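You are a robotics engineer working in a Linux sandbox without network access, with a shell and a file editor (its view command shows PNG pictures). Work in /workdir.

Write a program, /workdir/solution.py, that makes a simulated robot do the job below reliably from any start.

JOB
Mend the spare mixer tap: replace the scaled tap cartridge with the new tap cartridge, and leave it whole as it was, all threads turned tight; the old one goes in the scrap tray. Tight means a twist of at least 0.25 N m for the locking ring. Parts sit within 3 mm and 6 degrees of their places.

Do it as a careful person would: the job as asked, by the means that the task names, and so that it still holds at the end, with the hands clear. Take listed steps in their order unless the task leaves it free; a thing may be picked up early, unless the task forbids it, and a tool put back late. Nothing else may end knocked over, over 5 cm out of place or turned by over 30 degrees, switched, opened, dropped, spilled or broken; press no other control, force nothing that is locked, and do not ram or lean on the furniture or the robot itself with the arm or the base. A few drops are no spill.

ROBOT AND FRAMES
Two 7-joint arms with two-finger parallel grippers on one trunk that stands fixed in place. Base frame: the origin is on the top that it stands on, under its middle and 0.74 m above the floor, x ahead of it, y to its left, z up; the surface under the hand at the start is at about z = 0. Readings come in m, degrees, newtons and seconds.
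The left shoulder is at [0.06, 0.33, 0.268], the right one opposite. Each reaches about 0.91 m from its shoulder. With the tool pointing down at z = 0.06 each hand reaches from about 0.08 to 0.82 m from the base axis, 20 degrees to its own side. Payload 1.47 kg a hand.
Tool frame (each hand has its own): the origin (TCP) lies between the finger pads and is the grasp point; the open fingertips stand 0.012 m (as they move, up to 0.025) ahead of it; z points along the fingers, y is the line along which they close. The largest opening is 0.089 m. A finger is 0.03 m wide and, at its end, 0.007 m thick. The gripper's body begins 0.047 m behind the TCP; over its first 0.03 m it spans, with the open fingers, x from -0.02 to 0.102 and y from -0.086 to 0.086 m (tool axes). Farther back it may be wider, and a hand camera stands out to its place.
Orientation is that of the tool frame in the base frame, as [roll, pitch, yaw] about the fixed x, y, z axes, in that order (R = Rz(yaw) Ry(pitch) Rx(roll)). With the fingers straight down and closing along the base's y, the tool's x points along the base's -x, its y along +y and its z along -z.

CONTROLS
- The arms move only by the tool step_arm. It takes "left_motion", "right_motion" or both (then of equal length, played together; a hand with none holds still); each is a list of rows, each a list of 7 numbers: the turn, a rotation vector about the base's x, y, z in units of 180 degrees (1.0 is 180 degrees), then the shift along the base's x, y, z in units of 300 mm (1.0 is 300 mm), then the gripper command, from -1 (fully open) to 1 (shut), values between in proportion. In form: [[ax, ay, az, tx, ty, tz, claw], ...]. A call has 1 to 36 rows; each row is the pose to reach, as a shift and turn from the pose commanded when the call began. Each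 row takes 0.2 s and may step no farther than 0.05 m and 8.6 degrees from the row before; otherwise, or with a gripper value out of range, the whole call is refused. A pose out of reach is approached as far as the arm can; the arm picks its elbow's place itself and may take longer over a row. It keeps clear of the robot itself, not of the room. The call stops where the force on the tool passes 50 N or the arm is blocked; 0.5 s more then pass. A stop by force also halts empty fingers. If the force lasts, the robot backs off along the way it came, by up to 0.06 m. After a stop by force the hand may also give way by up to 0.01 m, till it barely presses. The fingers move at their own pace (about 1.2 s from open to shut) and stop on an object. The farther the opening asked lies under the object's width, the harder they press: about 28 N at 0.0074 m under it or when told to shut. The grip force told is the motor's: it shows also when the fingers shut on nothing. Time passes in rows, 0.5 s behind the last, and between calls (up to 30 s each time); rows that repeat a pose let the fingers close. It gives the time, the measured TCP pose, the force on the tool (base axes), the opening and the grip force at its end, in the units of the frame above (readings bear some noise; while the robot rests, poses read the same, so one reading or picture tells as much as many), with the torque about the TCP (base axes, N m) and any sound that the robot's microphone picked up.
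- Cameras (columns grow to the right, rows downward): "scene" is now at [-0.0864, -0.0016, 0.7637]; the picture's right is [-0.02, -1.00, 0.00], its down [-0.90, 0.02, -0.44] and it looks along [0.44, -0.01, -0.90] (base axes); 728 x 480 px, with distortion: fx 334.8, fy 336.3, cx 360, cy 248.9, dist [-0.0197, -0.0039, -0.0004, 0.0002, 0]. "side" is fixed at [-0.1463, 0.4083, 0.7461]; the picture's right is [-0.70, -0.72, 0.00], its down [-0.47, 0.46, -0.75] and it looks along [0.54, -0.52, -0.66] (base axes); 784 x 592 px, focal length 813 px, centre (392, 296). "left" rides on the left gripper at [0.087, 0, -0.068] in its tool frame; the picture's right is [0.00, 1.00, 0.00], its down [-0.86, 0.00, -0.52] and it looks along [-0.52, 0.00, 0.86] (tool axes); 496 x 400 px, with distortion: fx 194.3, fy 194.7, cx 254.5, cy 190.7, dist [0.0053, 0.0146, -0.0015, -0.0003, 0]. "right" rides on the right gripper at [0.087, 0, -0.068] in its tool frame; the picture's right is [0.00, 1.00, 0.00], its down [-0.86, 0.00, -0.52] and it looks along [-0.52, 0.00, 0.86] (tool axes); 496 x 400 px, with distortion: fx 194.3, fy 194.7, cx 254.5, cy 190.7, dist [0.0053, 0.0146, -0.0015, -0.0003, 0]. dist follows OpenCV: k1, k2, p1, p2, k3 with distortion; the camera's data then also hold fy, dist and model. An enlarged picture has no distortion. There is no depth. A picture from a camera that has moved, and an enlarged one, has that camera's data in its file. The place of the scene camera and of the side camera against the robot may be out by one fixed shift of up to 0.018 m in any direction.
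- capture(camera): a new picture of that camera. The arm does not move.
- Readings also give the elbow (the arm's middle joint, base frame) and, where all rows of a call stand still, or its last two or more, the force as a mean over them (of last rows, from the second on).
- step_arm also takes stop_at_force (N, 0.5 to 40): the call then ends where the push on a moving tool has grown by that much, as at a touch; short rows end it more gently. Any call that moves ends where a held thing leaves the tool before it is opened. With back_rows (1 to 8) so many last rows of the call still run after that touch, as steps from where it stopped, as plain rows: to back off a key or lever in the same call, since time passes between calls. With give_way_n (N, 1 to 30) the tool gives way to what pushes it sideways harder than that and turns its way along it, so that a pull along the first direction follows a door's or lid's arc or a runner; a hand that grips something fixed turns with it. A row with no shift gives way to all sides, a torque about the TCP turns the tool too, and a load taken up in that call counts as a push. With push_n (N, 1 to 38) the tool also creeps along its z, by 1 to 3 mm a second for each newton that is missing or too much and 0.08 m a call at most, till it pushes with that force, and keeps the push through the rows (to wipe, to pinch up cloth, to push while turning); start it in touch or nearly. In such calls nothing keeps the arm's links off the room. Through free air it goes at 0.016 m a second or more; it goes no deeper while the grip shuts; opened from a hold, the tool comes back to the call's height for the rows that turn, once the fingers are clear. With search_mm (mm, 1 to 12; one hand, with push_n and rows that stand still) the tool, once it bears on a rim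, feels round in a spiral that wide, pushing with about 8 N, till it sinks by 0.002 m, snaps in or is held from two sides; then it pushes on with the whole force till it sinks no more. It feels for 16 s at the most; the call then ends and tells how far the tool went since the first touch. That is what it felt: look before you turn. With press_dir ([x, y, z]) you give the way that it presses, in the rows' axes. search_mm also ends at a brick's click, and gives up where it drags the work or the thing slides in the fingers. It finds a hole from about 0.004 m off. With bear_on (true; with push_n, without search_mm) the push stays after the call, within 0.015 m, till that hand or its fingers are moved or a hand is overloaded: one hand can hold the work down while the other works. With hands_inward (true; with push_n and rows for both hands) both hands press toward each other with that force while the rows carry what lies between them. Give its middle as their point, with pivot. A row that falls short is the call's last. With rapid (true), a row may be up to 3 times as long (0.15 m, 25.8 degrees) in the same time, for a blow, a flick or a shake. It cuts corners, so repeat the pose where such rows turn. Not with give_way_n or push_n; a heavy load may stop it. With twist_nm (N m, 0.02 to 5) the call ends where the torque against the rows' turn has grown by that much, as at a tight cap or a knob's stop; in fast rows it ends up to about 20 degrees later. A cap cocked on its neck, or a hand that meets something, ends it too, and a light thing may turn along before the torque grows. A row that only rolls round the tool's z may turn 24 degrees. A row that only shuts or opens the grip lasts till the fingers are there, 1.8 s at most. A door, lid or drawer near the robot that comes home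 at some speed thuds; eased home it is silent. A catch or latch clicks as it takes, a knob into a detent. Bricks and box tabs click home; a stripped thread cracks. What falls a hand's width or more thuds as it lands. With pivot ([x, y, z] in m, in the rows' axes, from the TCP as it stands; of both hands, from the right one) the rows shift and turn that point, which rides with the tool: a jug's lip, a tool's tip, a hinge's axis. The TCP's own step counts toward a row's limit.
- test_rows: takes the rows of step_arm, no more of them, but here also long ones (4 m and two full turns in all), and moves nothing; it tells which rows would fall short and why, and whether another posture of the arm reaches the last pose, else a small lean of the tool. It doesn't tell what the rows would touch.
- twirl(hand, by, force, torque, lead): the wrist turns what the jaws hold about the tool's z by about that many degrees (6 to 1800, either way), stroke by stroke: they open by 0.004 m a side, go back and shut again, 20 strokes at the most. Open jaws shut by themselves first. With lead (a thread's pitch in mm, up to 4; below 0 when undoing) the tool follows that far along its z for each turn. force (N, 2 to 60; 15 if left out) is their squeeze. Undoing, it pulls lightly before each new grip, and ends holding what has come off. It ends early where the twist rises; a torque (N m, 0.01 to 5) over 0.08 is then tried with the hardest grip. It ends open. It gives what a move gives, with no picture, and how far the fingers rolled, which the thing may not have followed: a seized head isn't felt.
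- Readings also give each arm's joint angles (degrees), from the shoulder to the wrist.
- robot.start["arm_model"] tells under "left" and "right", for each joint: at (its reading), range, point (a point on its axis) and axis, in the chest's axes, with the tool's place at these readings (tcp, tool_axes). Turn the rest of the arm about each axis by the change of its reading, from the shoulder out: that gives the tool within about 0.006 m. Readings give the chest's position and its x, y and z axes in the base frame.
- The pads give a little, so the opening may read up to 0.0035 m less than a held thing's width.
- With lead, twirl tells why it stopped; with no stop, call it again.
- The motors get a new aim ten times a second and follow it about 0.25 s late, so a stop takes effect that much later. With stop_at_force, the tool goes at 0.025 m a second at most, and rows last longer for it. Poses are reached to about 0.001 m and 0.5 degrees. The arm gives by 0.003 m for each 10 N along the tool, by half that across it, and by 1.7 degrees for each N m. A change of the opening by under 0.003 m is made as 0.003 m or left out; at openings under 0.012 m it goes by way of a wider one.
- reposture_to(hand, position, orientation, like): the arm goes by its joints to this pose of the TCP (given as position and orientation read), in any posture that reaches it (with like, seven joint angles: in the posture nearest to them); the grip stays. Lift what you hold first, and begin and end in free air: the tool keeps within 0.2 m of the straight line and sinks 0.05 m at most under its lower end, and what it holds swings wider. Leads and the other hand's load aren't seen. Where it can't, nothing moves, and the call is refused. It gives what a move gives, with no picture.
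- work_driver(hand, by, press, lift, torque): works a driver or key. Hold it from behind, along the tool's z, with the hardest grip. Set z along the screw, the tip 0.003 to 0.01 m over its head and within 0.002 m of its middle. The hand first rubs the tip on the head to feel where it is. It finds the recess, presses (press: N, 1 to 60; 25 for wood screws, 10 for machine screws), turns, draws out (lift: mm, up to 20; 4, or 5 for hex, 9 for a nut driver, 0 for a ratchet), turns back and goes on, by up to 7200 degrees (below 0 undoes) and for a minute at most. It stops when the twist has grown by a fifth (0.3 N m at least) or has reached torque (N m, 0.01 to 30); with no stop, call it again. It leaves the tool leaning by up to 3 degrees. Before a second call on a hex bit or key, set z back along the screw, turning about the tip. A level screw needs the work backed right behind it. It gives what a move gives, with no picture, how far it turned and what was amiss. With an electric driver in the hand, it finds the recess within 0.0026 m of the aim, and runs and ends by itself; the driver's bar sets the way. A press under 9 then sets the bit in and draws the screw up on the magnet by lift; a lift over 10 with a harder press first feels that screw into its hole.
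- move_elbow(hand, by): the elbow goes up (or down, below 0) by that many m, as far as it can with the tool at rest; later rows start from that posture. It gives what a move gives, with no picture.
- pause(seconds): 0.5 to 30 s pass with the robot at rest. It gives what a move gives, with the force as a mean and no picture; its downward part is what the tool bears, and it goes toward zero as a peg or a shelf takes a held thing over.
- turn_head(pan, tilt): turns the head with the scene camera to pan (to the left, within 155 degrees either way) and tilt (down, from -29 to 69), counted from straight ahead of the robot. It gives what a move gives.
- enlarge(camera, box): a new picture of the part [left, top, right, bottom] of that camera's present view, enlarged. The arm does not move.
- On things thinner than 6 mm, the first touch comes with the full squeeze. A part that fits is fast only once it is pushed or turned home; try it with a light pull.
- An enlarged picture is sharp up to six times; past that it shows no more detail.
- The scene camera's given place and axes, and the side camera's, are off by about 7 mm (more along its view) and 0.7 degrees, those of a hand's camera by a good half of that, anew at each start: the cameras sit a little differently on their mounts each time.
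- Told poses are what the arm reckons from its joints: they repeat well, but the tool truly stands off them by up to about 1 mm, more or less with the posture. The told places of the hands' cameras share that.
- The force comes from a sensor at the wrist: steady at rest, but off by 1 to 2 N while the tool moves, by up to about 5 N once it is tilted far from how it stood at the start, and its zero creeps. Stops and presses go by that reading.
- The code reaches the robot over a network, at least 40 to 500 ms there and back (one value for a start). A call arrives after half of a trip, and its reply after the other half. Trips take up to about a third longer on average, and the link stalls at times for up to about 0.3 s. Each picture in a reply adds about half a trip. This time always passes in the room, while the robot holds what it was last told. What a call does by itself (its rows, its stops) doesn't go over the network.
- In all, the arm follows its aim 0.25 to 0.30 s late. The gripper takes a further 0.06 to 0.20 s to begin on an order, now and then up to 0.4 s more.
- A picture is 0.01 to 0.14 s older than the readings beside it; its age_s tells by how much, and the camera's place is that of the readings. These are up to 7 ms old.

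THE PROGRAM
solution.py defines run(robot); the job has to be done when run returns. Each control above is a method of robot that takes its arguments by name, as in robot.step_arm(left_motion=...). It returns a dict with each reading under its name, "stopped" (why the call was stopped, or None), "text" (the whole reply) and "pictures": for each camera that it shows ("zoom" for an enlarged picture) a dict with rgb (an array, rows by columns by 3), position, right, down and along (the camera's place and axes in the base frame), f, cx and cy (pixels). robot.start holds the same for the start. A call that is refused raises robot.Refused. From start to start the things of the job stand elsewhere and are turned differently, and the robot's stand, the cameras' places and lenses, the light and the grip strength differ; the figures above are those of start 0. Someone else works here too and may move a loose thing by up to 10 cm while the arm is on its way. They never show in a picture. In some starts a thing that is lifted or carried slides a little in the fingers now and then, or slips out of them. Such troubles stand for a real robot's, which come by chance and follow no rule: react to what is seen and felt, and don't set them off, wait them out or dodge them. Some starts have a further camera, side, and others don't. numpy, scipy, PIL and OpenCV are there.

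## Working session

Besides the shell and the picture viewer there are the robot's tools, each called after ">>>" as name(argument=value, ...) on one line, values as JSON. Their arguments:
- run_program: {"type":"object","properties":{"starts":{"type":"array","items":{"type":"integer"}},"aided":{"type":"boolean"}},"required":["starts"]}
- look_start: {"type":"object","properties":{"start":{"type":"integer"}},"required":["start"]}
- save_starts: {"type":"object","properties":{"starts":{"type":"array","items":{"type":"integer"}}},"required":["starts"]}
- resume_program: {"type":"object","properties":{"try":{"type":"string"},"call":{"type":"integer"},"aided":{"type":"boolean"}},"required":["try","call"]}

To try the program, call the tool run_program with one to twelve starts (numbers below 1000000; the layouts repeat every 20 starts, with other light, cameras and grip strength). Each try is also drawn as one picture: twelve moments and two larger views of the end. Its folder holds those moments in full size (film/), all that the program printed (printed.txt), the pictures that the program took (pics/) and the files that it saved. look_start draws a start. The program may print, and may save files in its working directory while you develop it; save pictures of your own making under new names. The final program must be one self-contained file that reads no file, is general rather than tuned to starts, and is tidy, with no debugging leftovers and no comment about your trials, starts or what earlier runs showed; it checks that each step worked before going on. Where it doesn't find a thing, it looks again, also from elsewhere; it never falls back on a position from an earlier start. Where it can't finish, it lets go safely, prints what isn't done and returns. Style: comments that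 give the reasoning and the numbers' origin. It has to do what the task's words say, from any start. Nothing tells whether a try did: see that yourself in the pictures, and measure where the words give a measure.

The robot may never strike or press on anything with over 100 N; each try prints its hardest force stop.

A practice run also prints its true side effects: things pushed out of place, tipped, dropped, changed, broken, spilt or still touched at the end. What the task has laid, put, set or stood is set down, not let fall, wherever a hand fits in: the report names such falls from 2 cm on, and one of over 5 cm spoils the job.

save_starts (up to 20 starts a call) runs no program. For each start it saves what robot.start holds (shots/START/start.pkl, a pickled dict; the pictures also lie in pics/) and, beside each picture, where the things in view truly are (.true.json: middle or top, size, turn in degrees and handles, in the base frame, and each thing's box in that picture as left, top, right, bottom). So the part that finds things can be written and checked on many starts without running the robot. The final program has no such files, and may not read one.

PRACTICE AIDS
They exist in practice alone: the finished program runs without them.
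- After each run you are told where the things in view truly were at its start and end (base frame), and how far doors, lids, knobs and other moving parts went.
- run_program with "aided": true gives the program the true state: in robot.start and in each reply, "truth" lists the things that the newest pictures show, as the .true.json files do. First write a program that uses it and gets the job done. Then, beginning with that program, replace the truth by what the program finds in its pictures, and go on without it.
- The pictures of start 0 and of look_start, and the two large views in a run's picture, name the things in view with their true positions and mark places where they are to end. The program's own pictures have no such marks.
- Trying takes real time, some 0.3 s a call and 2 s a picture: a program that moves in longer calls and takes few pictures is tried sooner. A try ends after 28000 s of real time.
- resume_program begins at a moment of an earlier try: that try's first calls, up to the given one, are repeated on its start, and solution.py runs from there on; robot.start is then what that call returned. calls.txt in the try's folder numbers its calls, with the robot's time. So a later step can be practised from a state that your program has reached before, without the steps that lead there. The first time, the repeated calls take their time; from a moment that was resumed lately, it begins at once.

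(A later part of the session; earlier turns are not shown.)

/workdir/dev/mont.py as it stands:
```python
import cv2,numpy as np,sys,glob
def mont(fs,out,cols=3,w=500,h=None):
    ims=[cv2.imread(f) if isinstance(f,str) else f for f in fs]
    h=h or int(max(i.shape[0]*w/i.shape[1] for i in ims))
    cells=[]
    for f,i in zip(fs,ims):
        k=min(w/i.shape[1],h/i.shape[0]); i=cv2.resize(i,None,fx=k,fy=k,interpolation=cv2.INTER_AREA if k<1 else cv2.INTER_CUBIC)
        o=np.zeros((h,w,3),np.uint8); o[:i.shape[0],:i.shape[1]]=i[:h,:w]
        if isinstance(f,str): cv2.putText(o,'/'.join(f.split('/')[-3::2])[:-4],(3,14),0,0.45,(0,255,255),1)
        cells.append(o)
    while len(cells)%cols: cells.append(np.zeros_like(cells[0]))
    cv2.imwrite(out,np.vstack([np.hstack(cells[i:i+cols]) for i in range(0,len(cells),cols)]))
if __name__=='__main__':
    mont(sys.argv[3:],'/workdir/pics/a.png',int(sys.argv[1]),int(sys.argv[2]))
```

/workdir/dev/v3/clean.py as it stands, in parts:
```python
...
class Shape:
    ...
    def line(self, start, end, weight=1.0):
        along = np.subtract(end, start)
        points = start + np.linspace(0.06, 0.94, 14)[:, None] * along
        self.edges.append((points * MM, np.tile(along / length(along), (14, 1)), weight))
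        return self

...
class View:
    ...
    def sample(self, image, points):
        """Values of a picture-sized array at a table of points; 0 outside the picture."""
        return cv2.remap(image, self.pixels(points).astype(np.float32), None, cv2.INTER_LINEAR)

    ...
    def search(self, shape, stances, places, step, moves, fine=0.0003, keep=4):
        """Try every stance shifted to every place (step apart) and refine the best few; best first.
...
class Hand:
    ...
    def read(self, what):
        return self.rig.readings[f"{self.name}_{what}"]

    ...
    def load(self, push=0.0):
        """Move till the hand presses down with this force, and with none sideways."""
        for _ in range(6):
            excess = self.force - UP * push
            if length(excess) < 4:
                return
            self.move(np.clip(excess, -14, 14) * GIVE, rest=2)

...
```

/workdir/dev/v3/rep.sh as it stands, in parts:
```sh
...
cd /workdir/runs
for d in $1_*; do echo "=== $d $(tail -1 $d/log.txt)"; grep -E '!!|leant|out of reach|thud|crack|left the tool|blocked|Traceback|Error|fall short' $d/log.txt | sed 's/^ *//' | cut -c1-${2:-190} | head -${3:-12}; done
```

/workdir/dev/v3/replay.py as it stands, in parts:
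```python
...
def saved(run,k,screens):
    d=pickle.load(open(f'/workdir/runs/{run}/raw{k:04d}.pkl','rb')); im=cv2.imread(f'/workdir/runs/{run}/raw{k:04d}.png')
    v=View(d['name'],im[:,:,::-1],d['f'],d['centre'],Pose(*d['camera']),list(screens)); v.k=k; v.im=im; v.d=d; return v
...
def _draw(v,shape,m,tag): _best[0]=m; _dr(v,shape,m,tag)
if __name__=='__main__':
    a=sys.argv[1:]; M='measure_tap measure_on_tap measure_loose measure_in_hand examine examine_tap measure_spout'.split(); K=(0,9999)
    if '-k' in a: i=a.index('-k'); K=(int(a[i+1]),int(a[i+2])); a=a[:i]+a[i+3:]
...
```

>>> run_program(starts=[0,1,2,4,5,6,7,8,9,10,11,14], aided=true)

```text
start 0: the program ran to its end; ended at 1598 s after 505 calls; force stops 4, the hardest at 102 N; side effects: none; picture: runs/026_start0/film.png
truly, at the start (base frame, m): spare mixer tap middle [0.246, 0.057, 0.074], turned -90.0 degrees; new tap cartridge middle [0.339, 0.224, 0.042], turned -92.0 degrees; dome cover middle [0.246, 0.087, 0.148], turned -90.0 degrees; tap handle middle [0.246, 0.053, 0.182], turned -90.0 degrees; scrap tray top [0.278, -0.184, 0.004], turned -87.0 degrees; leaflet middle [0.548, 0.03, 0.133], turned -81.0 degrees; parts tray middle [0.286, 0.28, 0.006], turned -92.0 degrees; scrap tray middle [0.278, -0.184, 0.006], turned -87.0 degrees
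truly, at the end (base frame, m): spare mixer tap middle [0.248, 0.056, 0.074], turned -88.0 degrees; new tap cartridge middle [0.37, 0.02, 0.038], turned -81.0 degrees; locking ring middle [0.36, 0.439, 0.009], turned -86.0 degrees; dome cover middle [0.439, 0.34, 0.014], turned 177.0 degrees; tap handle middle [0.172, 0.149, 0.017], turned -83.0 degrees; scaled tap cartridge middle [0.279, -0.18, 0.042], turned 17.0 degrees; scrap tray top [0.278, -0.184, 0.004], turned -87.0 degrees; parts tray middle [0.288, 0.28, 0.006], turned -91.0 degrees; scrap tray middle [0.278, -0.184, 0.006], turned -87.0 degrees
ok new cartridge
FAIL tap handle the left hand met something on its way
ok dome cover
ok locking ring
ok scaled cartridge

start 1: the program ran to its end; ended at 2981 s after 1058 calls; force stops 0; side effects: none; picture: runs/026_start1/film.png
truly, at the start (base frame, m): spare mixer tap middle [0.292, 0.102, 0.074], turned -110.0 degrees; new tap cartridge middle [0.399, 0.294, 0.042], turned -99.0 degrees; dome cover middle [0.303, 0.13, 0.148], turned -110.0 degrees; tap handle middle [0.291, 0.098, 0.182], turned -110.0 degrees; scrap tray top [0.337, -0.158, 0.004], turned -90.0 degrees; leaflet middle [0.596, 0.117, 0.133], turned -90.0 degrees
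truly, at the end (base frame, m): spare mixer tap middle [0.292, 0.102, 0.074], turned -110.0 degrees; new tap cartridge middle [0.412, 0.04, 0.038], turned -142.0 degrees; locking ring middle [0.303, 0.13, 0.146], turned -110.0 degrees; dome cover middle [0.302, 0.143, 0.169], turned -155.0 degrees; tap handle middle [0.346, 0.332, 0.02], turned 180.0 degrees; scaled tap cartridge middle [0.303, 0.13, 0.15], turned -110.0 degrees; scrap tray top [0.337, -0.158, 0.004], turned -90.0 degrees; parts tray middle [0.353, 0.357, 0.006], turned -99.0 degrees
ok new cartridge
ok tap handle
FAIL dome cover the tap is not where it was
FAIL locking ring the tap is not where it was
FAIL scaled cartridge the scaled cartridge was not found

start 2: the program ran to its end; ended at 2444 s after 523 calls; force stops 0; side effects: none; picture: runs/026_start2/film.png
truly, at the start (base frame, m): spare mixer tap middle [0.26, 0.052, 0.074], turned -109.0 degrees; new tap cartridge middle [0.424, 0.22, 0.042], turned -89.0 degrees; dome cover middle [0.269, 0.08, 0.148], turned -109.0 degrees; tap handle middle [0.259, 0.048, 0.182], turned -109.0 degrees; scrap tray top [0.334, -0.206, 0.004], turned -100.0 degrees; leaflet middle [0.61, 0.047, 0.133], turned -86.0 degrees; scrap tray middle [0.334, -0.206, 0.006], turned -100.0 degrees; parts tray middle [0.368, 0.274, 0.006], turned -89.0 degrees
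truly, at the end (base frame, m): spare mixer tap middle [0.256, 0.052, 0.074], turned -111.0 degrees; new tap cartridge middle [0.362, 0.229, 0.042], turned -88.0 degrees; locking ring middle [0.267, 0.08, 0.146], turned -111.0 degrees; dome cover middle [0.267, 0.079, 0.154], turned -111.0 degrees; tap handle middle [0.408, -0.02, 0.016], turned -59.0 degrees; scaled tap cartridge middle [0.267, 0.08, 0.15], turned -111.0 degrees; scrap tray top [0.334, -0.206, 0.004], turned -100.0 degrees; scrap tray middle [0.334, -0.206, 0.006], turned -100.0 degrees; parts tray middle [0.368, 0.274, 0.006], turned -89.0 degrees
ok new cartridge
ok tap handle
FAIL dome cover the right arm fell short
While clearing away: the right arm fell short.
While clearing away: the right arm fell short.

start 4: the program ran to its end; ended at 2333 s after 821 calls; force stops 0; side effects: none; picture: runs/026_start4/film.png
truly, at the start (base frame, m): spare mixer tap middle [0.315, -0.009, 0.074], turned -84.0 degrees; new tap cartridge middle [0.323, 0.209, 0.042], turned -80.0 degrees; dome cover middle [0.312, 0.021, 0.148], turned -84.0 degrees; tap handle middle [0.316, -0.012, 0.182], turned -84.0 degrees; scrap tray top [0.258, -0.227, 0.004], turned -88.0 degrees; leaflet middle [0.515, 0.048, 0.133], turned -85.0 degrees; parts tray middle [0.259, 0.254, 0.006], turned -80.0 degrees; scrap tray middle [0.258, -0.227, 0.006], turned -88.0 degrees
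truly, at the end (base frame, m): spare mixer tap middle [0.315, -0.009, 0.074], turned -84.0 degrees; new tap cartridge middle [0.18, -0.029, 0.038], turned -110.0 degrees; locking ring middle [0.312, 0.021, 0.146], turned -84.0 degrees; dome cover middle [0.3, 0.016, 0.169], turned -89.0 degrees; tap handle middle [0.489, -0.237, 0.016], turned 80.0 degrees; scaled tap cartridge middle [0.312, 0.021, 0.15], turned -84.0 degrees; scrap tray top [0.258, -0.227, 0.004], turned -88.0 degrees; parts tray middle [0.259, 0.254, 0.006], turned -80.0 degrees; scrap tray middle [0.258, -0.227, 0.006], turned -88.0 degrees
ok new cartridge
FAIL tap handle there is no room to set the tap handle down
While clearing away: there is no room to set the tap handle down.
FAIL dome cover the tap is not where it was
FAIL locking ring the tap was not found
FAIL scaled cartridge the scaled cartridge was not found

start 5: the program ran to its end; ended at 1006 s after 469 calls; force stops 0; side effects: none; picture: runs/026_start5/film.png
truly, at the start (base frame, m): spare mixer tap middle [0.261, 0.042, 0.074], turned -96.0 degrees; new tap cartridge middle [0.377, 0.239, 0.042], turned -77.0 degrees; dome cover middle [0.264, 0.072, 0.148], turned -96.0 degrees; tap handle middle [0.261, 0.039, 0.182], turned -96.0 degrees; scrap tray top [0.309, -0.178, 0.004], turned -94.0 degrees; scrap tray middle [0.309, -0.178, 0.006], turned -94.0 degrees; leaflet middle [0.568, 0.146, 0.133], turned -87.0 degrees; parts tray middle [0.311, 0.281, 0.006], turned -77.0 degrees
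truly, at the end (base frame, m): spare mixer tap middle [0.261, 0.042, 0.074], turned -95.0 degrees; new tap cartridge middle [0.465, -0.069, 0.038], turned -126.0 degrees; locking ring middle [0.263, 0.072, 0.146], turned -95.0 degrees; dome cover middle [0.263, 0.075, 0.158], turned -96.0 degrees; tap handle middle [0.418, 0.08, 0.016], turned -60.0 degrees; scaled tap cartridge middle [0.263, 0.072, 0.15], turned -95.0 degrees; scrap tray top [0.309, -0.178, 0.004], turned -94.0 degrees; parts tray middle [0.311, 0.281, 0.006], turned -77.0 degrees; scrap tray middle [0.309, -0.178, 0.006], turned -94.0 degrees
ok new cartridge
ok tap handle
FAIL dome cover the dome cover lay where no hand could grip it

start 6: the program ran to its end; ended at 2989 s after 953 calls; force stops 0; side effects: tap cartridge was dropped, not set down; tap handle was dropped, not set down; picture: runs/026_start6/film.png
truly, at the start (base frame, m): spare mixer tap middle [0.406, 0.09, 0.074], turned -92.0 degrees; new tap cartridge middle [0.39, 0.26, 0.042], turned -92.0 degrees; dome cover middle [0.407, 0.12, 0.148], turned -92.0 degrees; tap handle middle [0.406, 0.086, 0.182], turned -92.0 degrees; scrap tray top [0.33, -0.172, 0.004], turned -111.0 degrees; scrap tray middle [0.33, -0.172, 0.006], turned -111.0 degrees; parts tray middle [0.337, 0.316, 0.006], turned -92.0 degrees; leaflet middle [0.597, 0.145, 0.133], turned -89.0 degrees
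truly, at the end (base frame, m): spare mixer tap middle [0.406, 0.09, 0.074], turned -91.0 degrees; new tap cartridge middle [0.38, 0.269, 0.042], turned 42.0 degrees; locking ring middle [0.406, 0.12, 0.146], turned -91.0 degrees; dome cover middle [0.419, 0.12, 0.168], turned -87.0 degrees; tap handle middle [0.236, -0.125, 0.022], turned 21.0 degrees; scaled tap cartridge middle [0.406, 0.12, 0.15], turned -91.0 degrees; scrap tray top [0.331, -0.173, 0.004], turned -112.0 degrees; parts tray middle [0.337, 0.316, 0.006], turned -92.0 degrees
ok new cartridge
FAIL tap handle the tap handle was not found
FAIL dome cover the tap is not where it was
FAIL locking ring the tap is not where it was
FAIL scaled cartridge the scaled cartridge was not found

start 7: the program ran to its end; ended at 1057 s after 481 calls; force stops 0; side effects: none; picture: runs/026_start7/film.png
truly, at the start (base frame, m): spare mixer tap middle [0.298, -0.06, 0.074], turned -96.0 degrees; new tap cartridge middle [0.383, 0.115, 0.042], turned -91.0 degrees; dome cover middle [0.301, -0.03, 0.148], turned -96.0 degrees; tap handle middle [0.298, -0.064, 0.182], turned -96.0 degrees; scrap tray top [0.344, -0.321, 0.004], turned -109.0 degrees; scrap tray middle [0.344, -0.321, 0.006], turned -109.0 degrees; parts tray middle [0.329, 0.171, 0.006], turned -91.0 degrees; leaflet middle [0.598, 0.001, 0.133], turned -86.0 degrees
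truly, at the end (base frame, m): spare mixer tap middle [0.298, -0.06, 0.074], turned -96.0 degrees; new tap cartridge middle [0.309, 0.13, 0.042], turned -64.0 degrees; locking ring middle [0.301, -0.03, 0.146], turned -96.0 degrees; dome cover middle [0.3, -0.027, 0.16], turned -92.0 degrees; tap handle middle [0.141, -0.046, 0.016], turned 90.0 degrees; scaled tap cartridge middle [0.301, -0.03, 0.15], turned -96.0 degrees; scrap tray top [0.344, -0.321, 0.004], turned -109.0 degrees; scrap tray middle [0.344, -0.321, 0.006], turned -109.0 degrees
ok new cartridge
ok tap handle
FAIL dome cover the tap is not where it was

start 8: the program ran to its end; ended at 3230 s after 1163 calls; force stops 0; side effects: tap nut was dropped, not set down; tap handle was dropped, not set down; tap cartridge was dropped, not set down; picture: runs/026_start8/film.png
truly, at the start (base frame, m): spare mixer tap middle [0.263, 0.054, 0.074], turned -77.0 degrees; new tap cartridge middle [0.388, 0.231, 0.042], turned -88.0 degrees; dome cover middle [0.256, 0.083, 0.148], turned -77.0 degrees; tap handle middle [0.264, 0.051, 0.182], turned -77.0 degrees; scrap tray top [0.358, -0.222, 0.004], turned -95.0 degrees; scrap tray middle [0.358, -0.222, 0.006], turned -95.0 degrees; leaflet middle [0.613, 0.121, 0.133], turned -94.0 degrees; parts tray middle [0.331, 0.284, 0.006], turned -88.0 degrees
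truly, at the end (base frame, m): spare mixer tap middle [0.263, 0.054, 0.074], turned -77.0 degrees; new tap cartridge middle [0.39, 0.04, 0.038], turned 55.0 degrees; locking ring middle [0.259, 0.081, 0.159], turned -83.0 degrees; dome cover middle [0.489, 0.382, 0.014], turned -180.0 degrees; tap handle middle [0.357, 0.269, 0.02], turned -69.0 degrees; scaled tap cartridge middle [0.256, 0.083, 0.15], turned -77.0 degrees; scrap tray top [0.358, -0.222, 0.004], turned -95.0 degrees; parts tray middle [0.331, 0.284, 0.006], turned -88.0 degrees; scrap tray middle [0.358, -0.222, 0.006], turned -95.0 degrees
ok new cartridge
FAIL tap handle the tap handle does not sit in the fingers as it should
ok dome cover
FAIL locking ring the tap is not where it was
FAIL scaled cartridge the scaled cartridge lay where no hand could grip it

start 9: the program ran to its end; ended at 1935 s after 861 calls; force stops 0; side effects: tap worn was dropped, not set down; tap handle was dropped, not set down; tap cartridge was dropped, not set down; picture: runs/026_start9/film.png
truly, at the start (base frame, m): spare mixer tap middle [0.305, 0.041, 0.074], turned -76.0 degrees; new tap cartridge middle [0.382, 0.27, 0.042], turned -80.0 degrees; dome cover middle [0.298, 0.071, 0.148], turned -76.0 degrees; tap handle middle [0.306, 0.038, 0.182], turned -76.0 degrees; scrap tray top [0.292, -0.204, 0.004], turned -85.0 degrees; parts tray middle [0.318, 0.314, 0.006], turned -80.0 degrees; leaflet middle [0.563, -0.001, 0.133], turned -93.0 degrees; scrap tray middle [0.292, -0.204, 0.006], turned -85.0 degrees
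truly, at the end (base frame, m): spare mixer tap middle [0.275, 0.057, 0.074], turned -82.0 degrees; new tap cartridge middle [0.19, -0.02, 0.038], turned 120.0 degrees; locking ring middle [0.36, 0.3, 0.013], turned -163.0 degrees; dome cover middle [0.413, 0.154, 0.014], turned -8.0 degrees; tap handle middle [0.51, 0.278, 0.016], turned 30.0 degrees; scaled tap cartridge middle [0.293, -0.201, 0.042], turned -109.0 degrees; scrap tray top [0.292, -0.204, 0.004], turned -85.0 degrees; parts tray middle [0.318, 0.314, 0.006], turned -80.0 degrees; scrap tray middle [0.292, -0.204, 0.006], turned -85.0 degrees
ok new cartridge
FAIL tap handle the tap handle does not sit in the fingers as it should
While clearing away: the left hand met something on its way.
ok dome cover
ok locking ring
ok scaled cartridge

start 10: the program ran to its end; ended at 919 s after 366 calls; force stops 0; side effects: none; picture: runs/026_start10/film.png
truly, at the start (base frame, m): spare mixer tap middle [0.351, -0.065, 0.074], turned -90.0 degrees; new tap cartridge middle [0.328, 0.123, 0.042], turned -97.0 degrees; dome cover middle [0.351, -0.035, 0.148], turned -90.0 degrees; tap handle middle [0.351, -0.069, 0.182], turned -90.0 degrees; scrap tray top [0.296, -0.281, 0.004], turned -96.0 degrees; leaflet middle [0.539, -0.126, 0.133], turned -89.0 degrees; parts tray middle [0.28, 0.184, 0.006], turned -97.0 degrees; scrap tray middle [0.296, -0.281, 0.006], turned -96.0 degrees
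truly, at the end (base frame, m): spare mixer tap middle [0.351, -0.065, 0.074], turned -90.0 degrees; new tap cartridge middle [0.418, 0.066, 0.017], turned -2.0 degrees; dome cover middle [0.351, -0.035, 0.148], turned -90.0 degrees; tap handle middle [0.351, -0.069, 0.182], turned -90.0 degrees; scrap tray top [0.296, -0.281, 0.004], turned -96.0 degrees; scrap tray middle [0.296, -0.281, 0.006], turned -96.0 degrees; parts tray middle [0.28, 0.184, 0.006], turned -97.0 degrees
FAIL new cartridge the new cartridge lay where no hand could grip it
FAIL tap handle the tap is not where it was

start 11: the program ran to its end; ended at 1507 s after 396 calls; force stops 5, the hardest at 86 N; side effects: none; picture: runs/026_start11/film.png
truly, at the start (base frame, m): spare mixer tap middle [0.168, 0.056, 0.074], turned -107.0 degrees; new tap cartridge middle [0.333, 0.225, 0.042], turned -93.0 degrees; dome cover middle [0.177, 0.085, 0.148], turned -107.0 degrees; tap handle middle [0.167, 0.053, 0.182], turned -107.0 degrees; scrap tray top [0.28, -0.212, 0.004], turned -99.0 degrees; leaflet middle [0.549, -0.033, 0.133], turned -82.0 degrees; scrap tray middle [0.28, -0.212, 0.006], turned -99.0 degrees; parts tray middle [0.281, 0.283, 0.006], turned -93.0 degrees
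truly, at the end (base frame, m): spare mixer tap middle [0.162, 0.055, 0.074], turned -109.0 degrees; new tap cartridge middle [0.281, -0.01, 0.038], turned -128.0 degrees; locking ring middle [0.172, 0.084, 0.146], turned -109.0 degrees; dome cover middle [0.172, 0.083, 0.154], turned -109.0 degrees; tap handle middle [-0.045, -0.06, 0.017], turned 168.0 degrees; scaled tap cartridge middle [0.172, 0.084, 0.15], turned -109.0 degrees; scrap tray top [0.28, -0.212, 0.004], turned -99.0 degrees; parts tray middle [0.279, 0.283, 0.006], turned -93.0 degrees; scrap tray middle [0.28, -0.212, 0.006], turned -99.0 degrees
ok new cartridge
FAIL tap handle the left hand met something on its way
FAIL dome cover the right hand cannot reach the spout

start 14: the program ran to its end; ended at 1530 s after 640 calls; force stops 0; side effects: none; picture: runs/026_start14/film.png
truly, at the start (base frame, m): spare mixer tap middle [0.335, -0.008, 0.074], turned -41.0 degrees; new tap cartridge middle [0.378, 0.184, 0.042], turned -97.0 degrees; dome cover middle [0.312, 0.012, 0.148], turned -41.0 degrees; tap handle middle [0.337, -0.01, 0.182], turned -41.0 degrees; scrap tray top [0.295, -0.245, 0.004], turned -91.0 degrees; leaflet middle [0.566, -0.036, 0.133], turned -92.0 degrees; scrap tray middle [0.295, -0.245, 0.006], turned -91.0 degrees; parts tray middle [0.33, 0.245, 0.006], turned -97.0 degrees
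truly, at the end (base frame, m): spare mixer tap middle [0.335, -0.008, 0.074], turned -41.0 degrees; new tap cartridge middle [0.19, -0.06, 0.038], turned -59.0 degrees; locking ring middle [0.312, 0.012, 0.146], turned -41.0 degrees; dome cover middle [0.309, 0.013, 0.16], turned -45.0 degrees; tap handle middle [0.406, 0.215, 0.024], turned 3.0 degrees; scaled tap cartridge middle [0.312, 0.012, 0.15], turned -41.0 degrees; scrap tray top [0.296, -0.247, 0.004], turned -90.0 degrees; parts tray middle [0.33, 0.245, 0.006], turned -96.0 degrees; scrap tray middle [0.296, -0.247, 0.006], turned -90.0 degrees
ok new cartridge
FAIL tap handle the fingers missed the tap handle
FAIL dome cover the dome cover lay where no hand could grip it
```

```bash
cd /workdir/runs; for s in 0 11; do echo == $s; grep -n -B3 -m1 '!!.*met something' 026_start$s/log.txt | sed 's/^\([0-9]*\)[-:] */\1 /' | cut -c1-210; grep -E 'FOUND tap handle' 026_start$s/log.txt | head -2 | sed 's/^ *//'; grep -E '#.*(force on the tool pass|50 N|blocked)' 026_start$s/log.txt | sed 's/^ *//' | cut -c1-130 | head -5; done
```

```text
== 0
278 ~ v0164 search <(511.0,216.5,21.9|-164.6,90.0) s=0.28> 2nd 0.21 27.6s
279 . 166 l (596.0,330.4,316.4|-22.7,179.8) F=[-4.2, 0.9, 1.3] T=-0.04 g=0.0616 t=649.0 q=[38, 15, -45, 88, 11, 81, -30]
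280 # 166 step_arm ['stopped in row 11 (left hand): the force on the tool passed its limit at 102 N (the readings are from after the stop); the commanded pose is now the m']
281 !! 166 Mishap: the left hand met something on its way | at (596.0,330.4,316.4|-22.7,179.8) gap 0.0616
->  FOUND tap handle (654.3,489.5,25.3|-73.9,74.0)
# 166 step_arm ['stopped in row 11 (left hand): the force on the tool passed its limit at 102 N (the readings are from after the s
# 195 step_arm ['stopped in row 7 (left hand): the force on the tool passed its limit at 66 N (the readings are from after the sto
# 209 step_arm ['stopped in row 6 (left hand): the force on the tool passed its limit at 62 N (the readings are from after the sto
# 223 step_arm ['stopped in row 7 (left hand): the force on the tool passed its limit at 70 N (the readings are from after the sto
== 11
429 ~ v0256 search <(710.0,246.4,21.9|-164.3,90.0) s=0.26> 2nd 0.22 28.6s
430 . 258 l (597.2,273.3,314.6|-26.4,179.5) F=[-3.8, -0.4, -0.2] T=-0.09 g=0.0612 t=829.1 q=[130, -31, -103, 86, -30, 88, 0]
431 # 258 step_arm ['stopped in row 11 (left hand): the force on the tool passed its limit at 86 N (the readings are from after the stop); the commanded pose is now the me']
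432 !! 258 Mishap: the left hand met something on its way | at (597.2,273.3,314.6|-26.4,179.5) gap 0.0612
->  FOUND tap handle fitted
->  FOUND tap handle (660.2,432.0,20.7|-79.4,75.3)
# 258 step_arm ['stopped in row 11 (left hand): the force on the tool passed its limit at 86 N (the readings are from after the st
# 276 step_arm ['stopped in row 2 (left hand): the force on the tool passed its limit at 58 N (the readings are from after the sto
# 308 step_arm ['stopped in row 6 (left hand): the force on the tool passed its limit at 67 N (the readings are from after the sto
# 311 step_arm ['stopped in row 4 (left hand): the force on the tool passed its limit at 60 N (the readings are from after the sto
# 322 step_arm ['stopped in row 7 (left hand): the force on the tool passed its limit at 77 N (the readings are from after the sto
```

```bash
cd /workdir/runs; grep -vE '^\s*(\.|#) ' 026_start0/log.txt | sed -n '/DROP tap handle/,/!! 166/p' | grep -vE 'seek|-> ' | sed 's/^ *//' | cut -c1-100 | head -40; grep -B12 -m1 '!! 166' 026_start0/log.txt | grep -E '^\s*\. ' | sed 's/^ *//' | cut -c1-120; python3 - <<'E'
import pickle,glob
for f in sorted(glob.glob('026_start0/raw01[3-6]*.pkl'))[:30:6]:
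    d=pickle.load(open(f,'rb')); print(f[-8:],d['truth'].get('tap handle'))
E
```

```text
DROP tap handle from 0.116
109 regroup(tap handle)
110 l.get_clear()
110 l.let_go()
112 let_tap_go()
123 r.get_clear()
123 find_part(tap handle,[0.244, 0.082, 0.317])
123 find_tap()
~ v0131 search <(247.1,86.5,0.0|-87.8,0.0) s=0.46> 2nd 0.13 4.6s
~ v0131 search <(234.2,81.5,0.0|-88.7,0.0) s=0.15> 2nd 0.14 6.8s
~ v0131 search <(230.6,78.5,0.0|-89.7,0.0) s=0.17> 2nd 0.14 6.7s
~ v0132 refine <(246.6,86.8,0.0|-87.7,0.0) s=0.54>
135 examine_tap(tap handle)
135 measure_tap()
~ v0136 search <(246.8,87.0,0.0|-87.7,0.0) s=0.30> 2nd 0.10 0.6s
~ v0136 search <(246.8,87.0,162.4|57.8,0.0) s=0.05> 2nd 0.00 1.0s
~ v0136 search <(242.1,88.1,186.8|81.0,50.6) s=0.24> 2nd 0.17 9.7s
~ v0140 search <(172.1,184.6,31.0|-82.6,180.0) s=0.35> 2nd 0.27 8.8s
140 examine(tap handle,[0.176, 0.151, 0.016])
~ v0141 search <(184.2,177.5,29.5|-82.8,92.1) s=0.26> 2nd 0.19 24.8s
141 examine(tap handle,[0.17, 0.224, 0.022])
~ v0142 search <(215.5,199.9,24.3|91.2,92.4) s=0.21> 2nd 0.19 28.1s
142 examine(tap handle,[0.155, 0.096, 0.022])
~ v0143 search <(138.0,131.5,21.5|-83.6,89.3) s=0.21> 2nd 0.09 27.5s
143 examine(tap handle,[0.238, 0.146, 0.058])
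~ v0144 search <(276.5,133.6,76.2|-169.4,127.0) s=0.16> 2nd 0.16 25.4s
~ v0149 search <(182.7,184.5,21.9|-78.9,90.0) s=0.36> 2nd 0.29 8.8s
149 examine(tap handle,[0.174, 0.149, 0.022])
~ v0150 search <(168.7,185.4,25.8|-70.7,149.8) s=0.27> 2nd 0.20 27.3s
150 examine(tap handle,[0.207, 0.172, 0.016])
~ v0151 search <(167.7,186.6,22.0|-76.1,156.4) s=0.27> 2nd 0.15 28.6s
151 examine(tap handle,[0.162, 0.215, 0.022])
~ v0152 search <(163.0,179.7,29.6|85.2,153.7) s=0.23> 2nd 0.22 25.0s
152 examine(tap handle,[0.263, 0.165, 0.022])
~ v0153 search <(217.0,178.6,33.9|0.4,96.6) s=0.22> 2nd 0.17 25.8s
~ v0157 search <(199.0,164.5,57.9|-79.0,90.0) s=0.42> 2nd 0.40 9.8s
157 examine(tap handle,[0.19, 0.129, 0.058])
~ v0158 search <(187.7,176.0,26.9|-72.5,100.5) s=0.28> 2nd 0.23 25.3s
158 examine(tap handle,[0.175, 0.147, 0.022])
~ v0159 search <(178.0,196.2,15.9|-82.0,74.9) s=0.27> 2nd 0.25 25.2s
. 162 l (244.5,82.6,330.7|-53.3,179.9) F=[-1.1, 0.2, -0.1] T=-0.01 g=0.0616 t=615.5 q=[37, -34, 12, 130, 6, 84, -7]
. 163 l (329.5,450.0,359.1|-86.0,179.8) F=[-0.7, -0.5, 0.3] T=0.00 g=0.0616 t=618.4 q=[37, -49, -36, 125, -27, 98, -78]
. 166 l (596.0,330.4,316.4|-22.7,179.8) F=[-4.2, 0.9, 1.3] T=-0.04 g=0.0616 t=649.0 q=[38, 15, -45, 88, 11, 81, -30]
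0131.pkl {'name': 'tap handle', 'centre': [0.172, 0.149, 0.017], 'size': [0.111, 0.044, 0.031], 'yaw': -83.0, 'tilt': 90, 'foot_top_z': [-0.013, 0.047]}
0143.pkl {'name': 'tap handle', 'centre': [0.172, 0.149, 0.017], 'size': [0.111, 0.044, 0.031], 'yaw': -83.0, 'tilt': 90, 'foot_top_z': [-0.013, 0.047]}
0153.pkl {'name': 'tap handle', 'centre': [0.172, 0.149, 0.017], 'size': [0.111, 0.044, 0.031], 'yaw': -83.0, 'tilt': 90, 'foot_top_z': [-0.013, 0.047]}
0164.pkl {'name': 'tap handle', 'centre': [0.172, 0.149, 0.017], 'size': [0.111, 0.044, 0.031], 'yaw': -83.0, 'tilt': 90, 'foot_top_z': [-0.013, 0.047]}
```

```bash
cd /workdir/runs; python3 /workdir/dev/mont.py 3 440 026_start0/v0141.jpg 026_start0/v0150.jpg 026_start0/v0158.jpg 026_start0/v0164.jpg $(ls 026_start0/film/* | sed -n 7p) $(ls 026_start0/pics/*_left.png | awk -F'[/_]' '$4+0>166' | head -1)
```

```text
(no output)
```

View /workdir/pics/a.png

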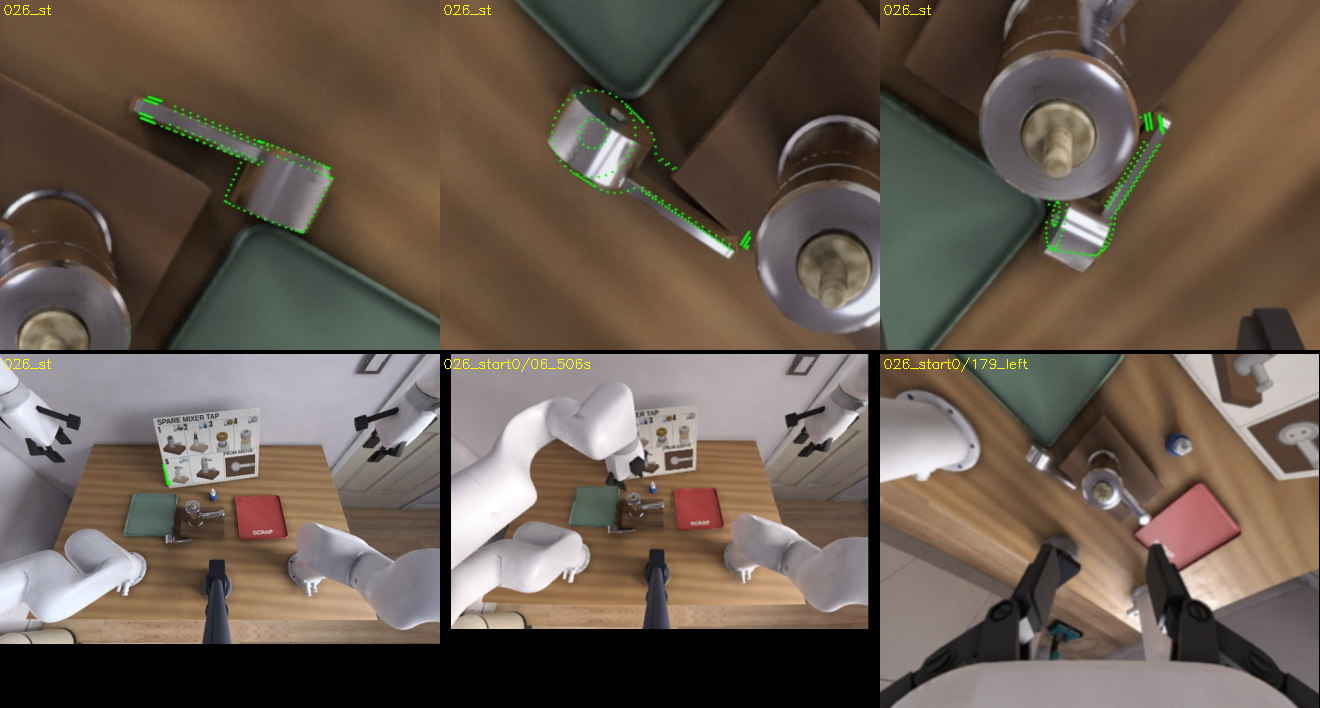

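```bash
cd /workdir/dev/v3; cat > t.py <<'E'
exec(open('/workdir/dev/v3/replay.py').read().split("if __name__=='__main__':\n    a=")[0])
ims=[]
for s in (0,1,2,4,5,6,7,8,9,10,11,14):
    run=f'026_start{s}'; k=int(sorted(glob.glob(f'/workdir/runs/{run}/raw*.pkl'))[0][-8:-4]); v=saved(run,k,[])
    X,Y=np.meshgrid(np.arange(1.0,-0.25,-0.005),np.arange(.9,-.9,-0.005),indexing='ij'); im=v.sample(v.im,np.dstack([X,Y,0*X])).copy()
    for x in (0.7,0): cv2.line(im,(0,int((1-x)/.005)),(360,int((1-x)/.005)),(0,255,0))
    cv2.putText(im,str(s),(5,20),0,.6,(0,255,255)); ims.append(im)
cv2.imwrite('/workdir/pics/a.png',np.vstack([np.hstack(ims[i:i+4]) for i in range(0,12,4)]))
E
python3 t.py
```

```text
(no output)
```

View /workdir/pics/a.png

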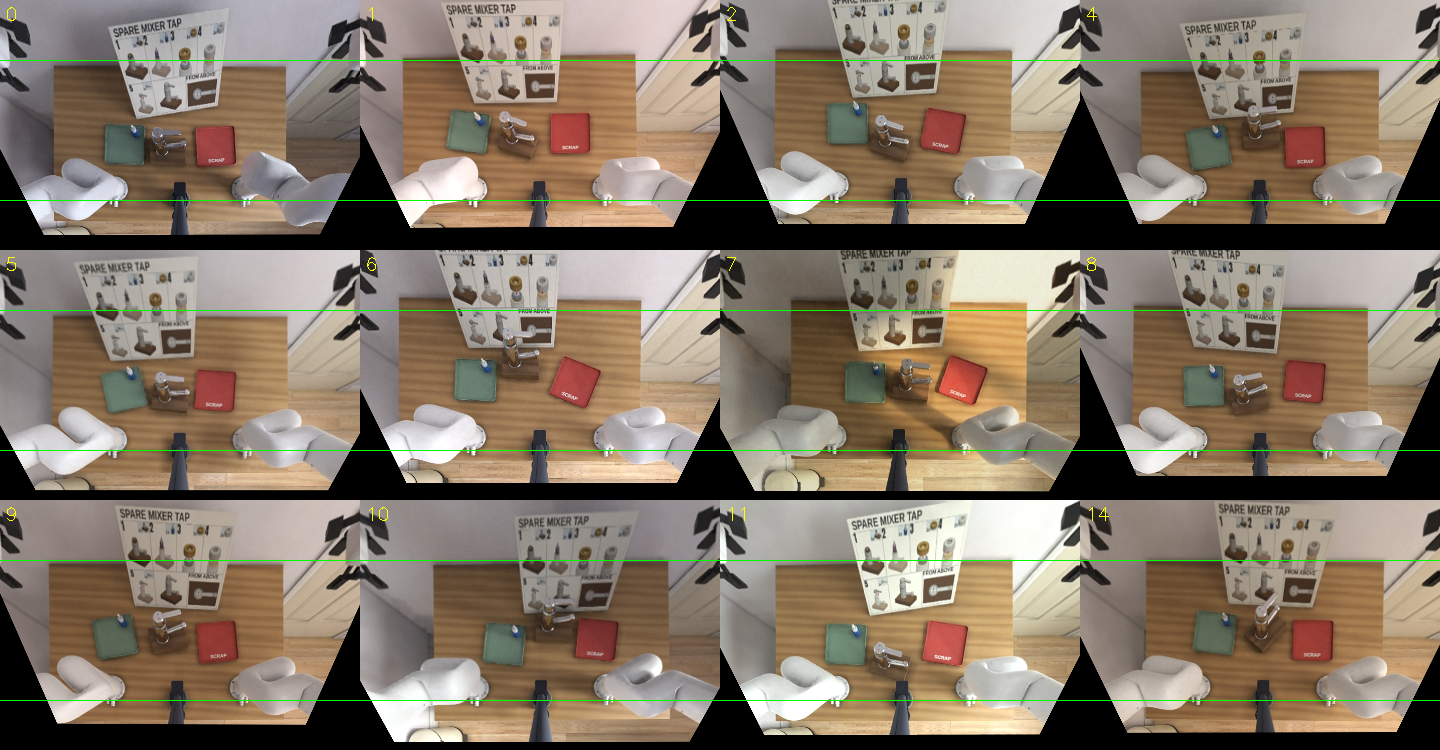

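```bash
cd /workdir/runs; cat > ../dev/v3/brief.py <<'E'
import sys,re,glob,pickle,numpy as np
TN={'scaled cartridge':'scaled tap cartridge','new cartridge':'new tap cartridge'}
for run in sys.argv[1:]:
  for d in sorted(glob.glob(f'/workdir/runs/{run}' if '_' in run else f'/workdir/runs/{run}_*'),key=lambda s:int(s.split('start')[-1])):
    out=[]; k=0; last=None; skip=False
    for l in open(d+'/log.txt'):
        l=l.strip(); m=re.match(r'~ v(\d+)',l)
        if m: k=int(m[1])
        t=None
        if l.startswith('DROP'): t='\n  D '+l.split()[1]
        elif 'FOUND' in l:
            n=re.search(r'FOUND (\w+ \w+) (.*)',l); tr=pickle.load(open(f'{d}/raw{k:04d}.pkl','rb'))['truth'].get(TN.get(n[1],n[1]))
            v=[float(x) for x in re.findall(r'-?[\d.]+',n[2])]
            t=f'{k}:F('+(f'{v[0]:.0f},{v[1]:.0f},{v[2]:.0f}/{v[4]:.0f}' if v else 'fit')+(')=T(%d,%d,%d/%d)'%(*np.array(tr['centre'])*1000,tr.get('tilt',0)) if tr else ')')
        elif l.startswith('!!') and 'left the fingers' not in l: t=re.sub(r'!! (\d+) \w+: (.*?) \|.*',r'\1:\2',l).replace('the ','')[:42]
        elif re.match(r'\d+ (nudge|hand_over)',l): t=l.split()[1][:5]
        elif l.startswith('RESULT'): t=l.split()[1]
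        if t:
            key=re.sub(r'^\d+:','',t)[:9]
            if sum(key in o for o in out[-6:])<1 or t[0] in '\noF': out.append(t)
    print(d.split('/')[-1],' ; '.join(out))
E
python3 ../dev/v3/brief.py 026 | grep -vE '^  D [a-z]* ; [0-9]*:F[^;]*; (hand_ ; )?ok( ; )?$' | cut -c1-330
```

```text
026_start0 
  D tap ; 166:left hand met something on its way ; 186:F(654,490,25/74)=T(172,149,17/90) ; 190:tap handle is not where it was ; 198:left arm fell short ; FAIL ; 
  D locking ; ok ; 
026_start1 
  D dome ; 290:tap is not where it was ; FAIL ; FAIL ; 1056:scaled cartridge was not found ; FAIL
026_start2 
  D tap ; 161:F(344,65,27/158)=T(334,36,17/90) ; nudge ; 175:tap handle lay where no hand could gri ; 210:F(334,68,24/92)=T(333,29,17/90) ; 309:F(334,67,24/90)=T(333,29,17/90) ; 344:F(336,70,25/90)=T(333,29,17/90) ; hand_ ; ok ; 
  D dome ; 447:F(267,82,141/10)=T(270,79,155/9) ; 460:dome cover lay where no hand could gri ; 479:F(266,81,141/9)=T(268,79,154/9) ; 507:right arm fell short ; FAIL
026_start4 
  D tap ; 165:F(92,-68,33/178)=T(77,-95,16/180) ; hand_ ; 193:there is no room to set tap handle dow ; FAIL ; 252:F(fit)=T(312,21,148/0) ; 
  D dome ; 309:tap is not where it was ; FAIL ; 659:tap was not found ; FAIL ; 819:scaled cartridge was not found ; FAIL
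026_start5 
  D tap ; 138:F(368,23,0/0)=T(356,-8,16/0) ; nudge ; 147:tap handle lay where no hand could gri ; ok ; 
  D dome ; 252:F(262,72,146/17)=T(263,76,159/17) ; 269:dome cover lay where no hand could gri ; 287:F(262,71,146/16)=T(263,76,159/16) ; 319:F(263,71,146/16)=T(263,75,159/16) ; FAIL
026_start6 
  D tap ; 185:F(445,196,54/68)=T(236,-125,22/87) ; 190:tap handle is not where it was ; FAIL ; 
  D dome ; 388:tap is not where it was ; FAIL ; FAIL ; 951:scaled cartridge was not found ; FAIL
026_start7 
  D dome ; 268:F(300,-31,147/17)=T(300,-27,161/17) ; 282:dome cover lay where no hand could gri ; 332:F(300,-32,148/17)=T(300,-27,161/17) ; 472:tap is not where it was ; FAIL
026_start8 
  D new ; 60:F(359,265,21/90)=T(327,286,21/90) ; hand_ ; 141:F(390,40,0/0)=T(389,40,38/0) ; ok ; 
  D tap ; 249:F(105,-174,36/173)=T(104,-207,16/180) ; 262:tap handle is not where it was ; 325:fingers missed tap handle ; 336:F(106,-174,34/179)=T(104,-207,16/180) ; hand_ ; FAIL ; 
  D locking ; 546:tap is not where it was ; FAIL ; 623:scaled cartridge is not on tap ; 677:F(391,39,0/0)=T(256,83,150/1) ; nudge ; 790:F(390,40,0/0)=T(256,83,150/1) ; 918:F(393,40,0/0)=T(256,83,150/1) ; 1161:F(391,40,0/0)=T(256,83,150/1) ; FAIL
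026_start9 
  D new ; 60:F(344,262,22/90)=T(306,272,21/90) ; hand_ ; 115:F(138,5,18/90)=T(101,-4,17/90) ; 132:F(162,-35,18/90)=T(125,-44,17/90) ; ok ; 
  D tap ; 243:F(450,170,0/0)=T(456,204,16/0) ; 255:tap handle does not sit in fingers as  ; FAIL ; 308:left hand met something on its way ; 
  D dome ; 361:F(297,70,141/10)=T(299,71,155/10) ; 375:dome cover lay where no hand could gri ; 424:F(296,69,140/9)=T(298,69,154/9) ; 457:F(295,68,140/8)=T(297,68,154/8) ; 489:F(294,67,140/8)=T(296,68,154/7) ; 521:F(293,66,140/6)=T(294,67,154/6) ; 553:F(fit)=T(293,66,149/0) ; ok ; 
  D locking ; ok ; 
026_start10 
  D new ; 60:F(419,105,18/90)=T(418,66,17/90) ; nudge ; 69:new cartridge lay where no hand could g ; 132:F(419,106,17/90)=T(418,66,17/90) ; FAIL ; 189:tap is not where it was ; 206:F(fit)=T(351,-69,182/0) ; FAIL
026_start11 
  D new ; 59:F(408,221,17/90)=T(446,219,17/90) ; 79:F(380,227,30/109)=T(416,227,16/109) ; hand_ ; ok ; 156:right hand missed spout ; 167:F(fit)=T(165,52,182/0) ; 
  D tap ; 258:left hand met something on its way ; 299:F(660,432,21/75)=T(-45,-60,17/90) ; 303:tap handle is not where it was ; FAIL ; 
  D dome ; 382:F(170,84,140/7)=T(172,83,154/7) ; 391:right hand cannot reach spout ; FAIL
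026_start14 
  D tap ; 190:F(216,-195,41/161)=T(214,-231,23/160) ; 213:fingers missed tap handle ; FAIL ; 
  D dome ; 437:F(313,12,148/18)=T(308,12,160/17) ; 450:dome cover lay where no hand could gri ; 498:F(312,12,148/18)=T(308,12,160/17) ; FAIL
```

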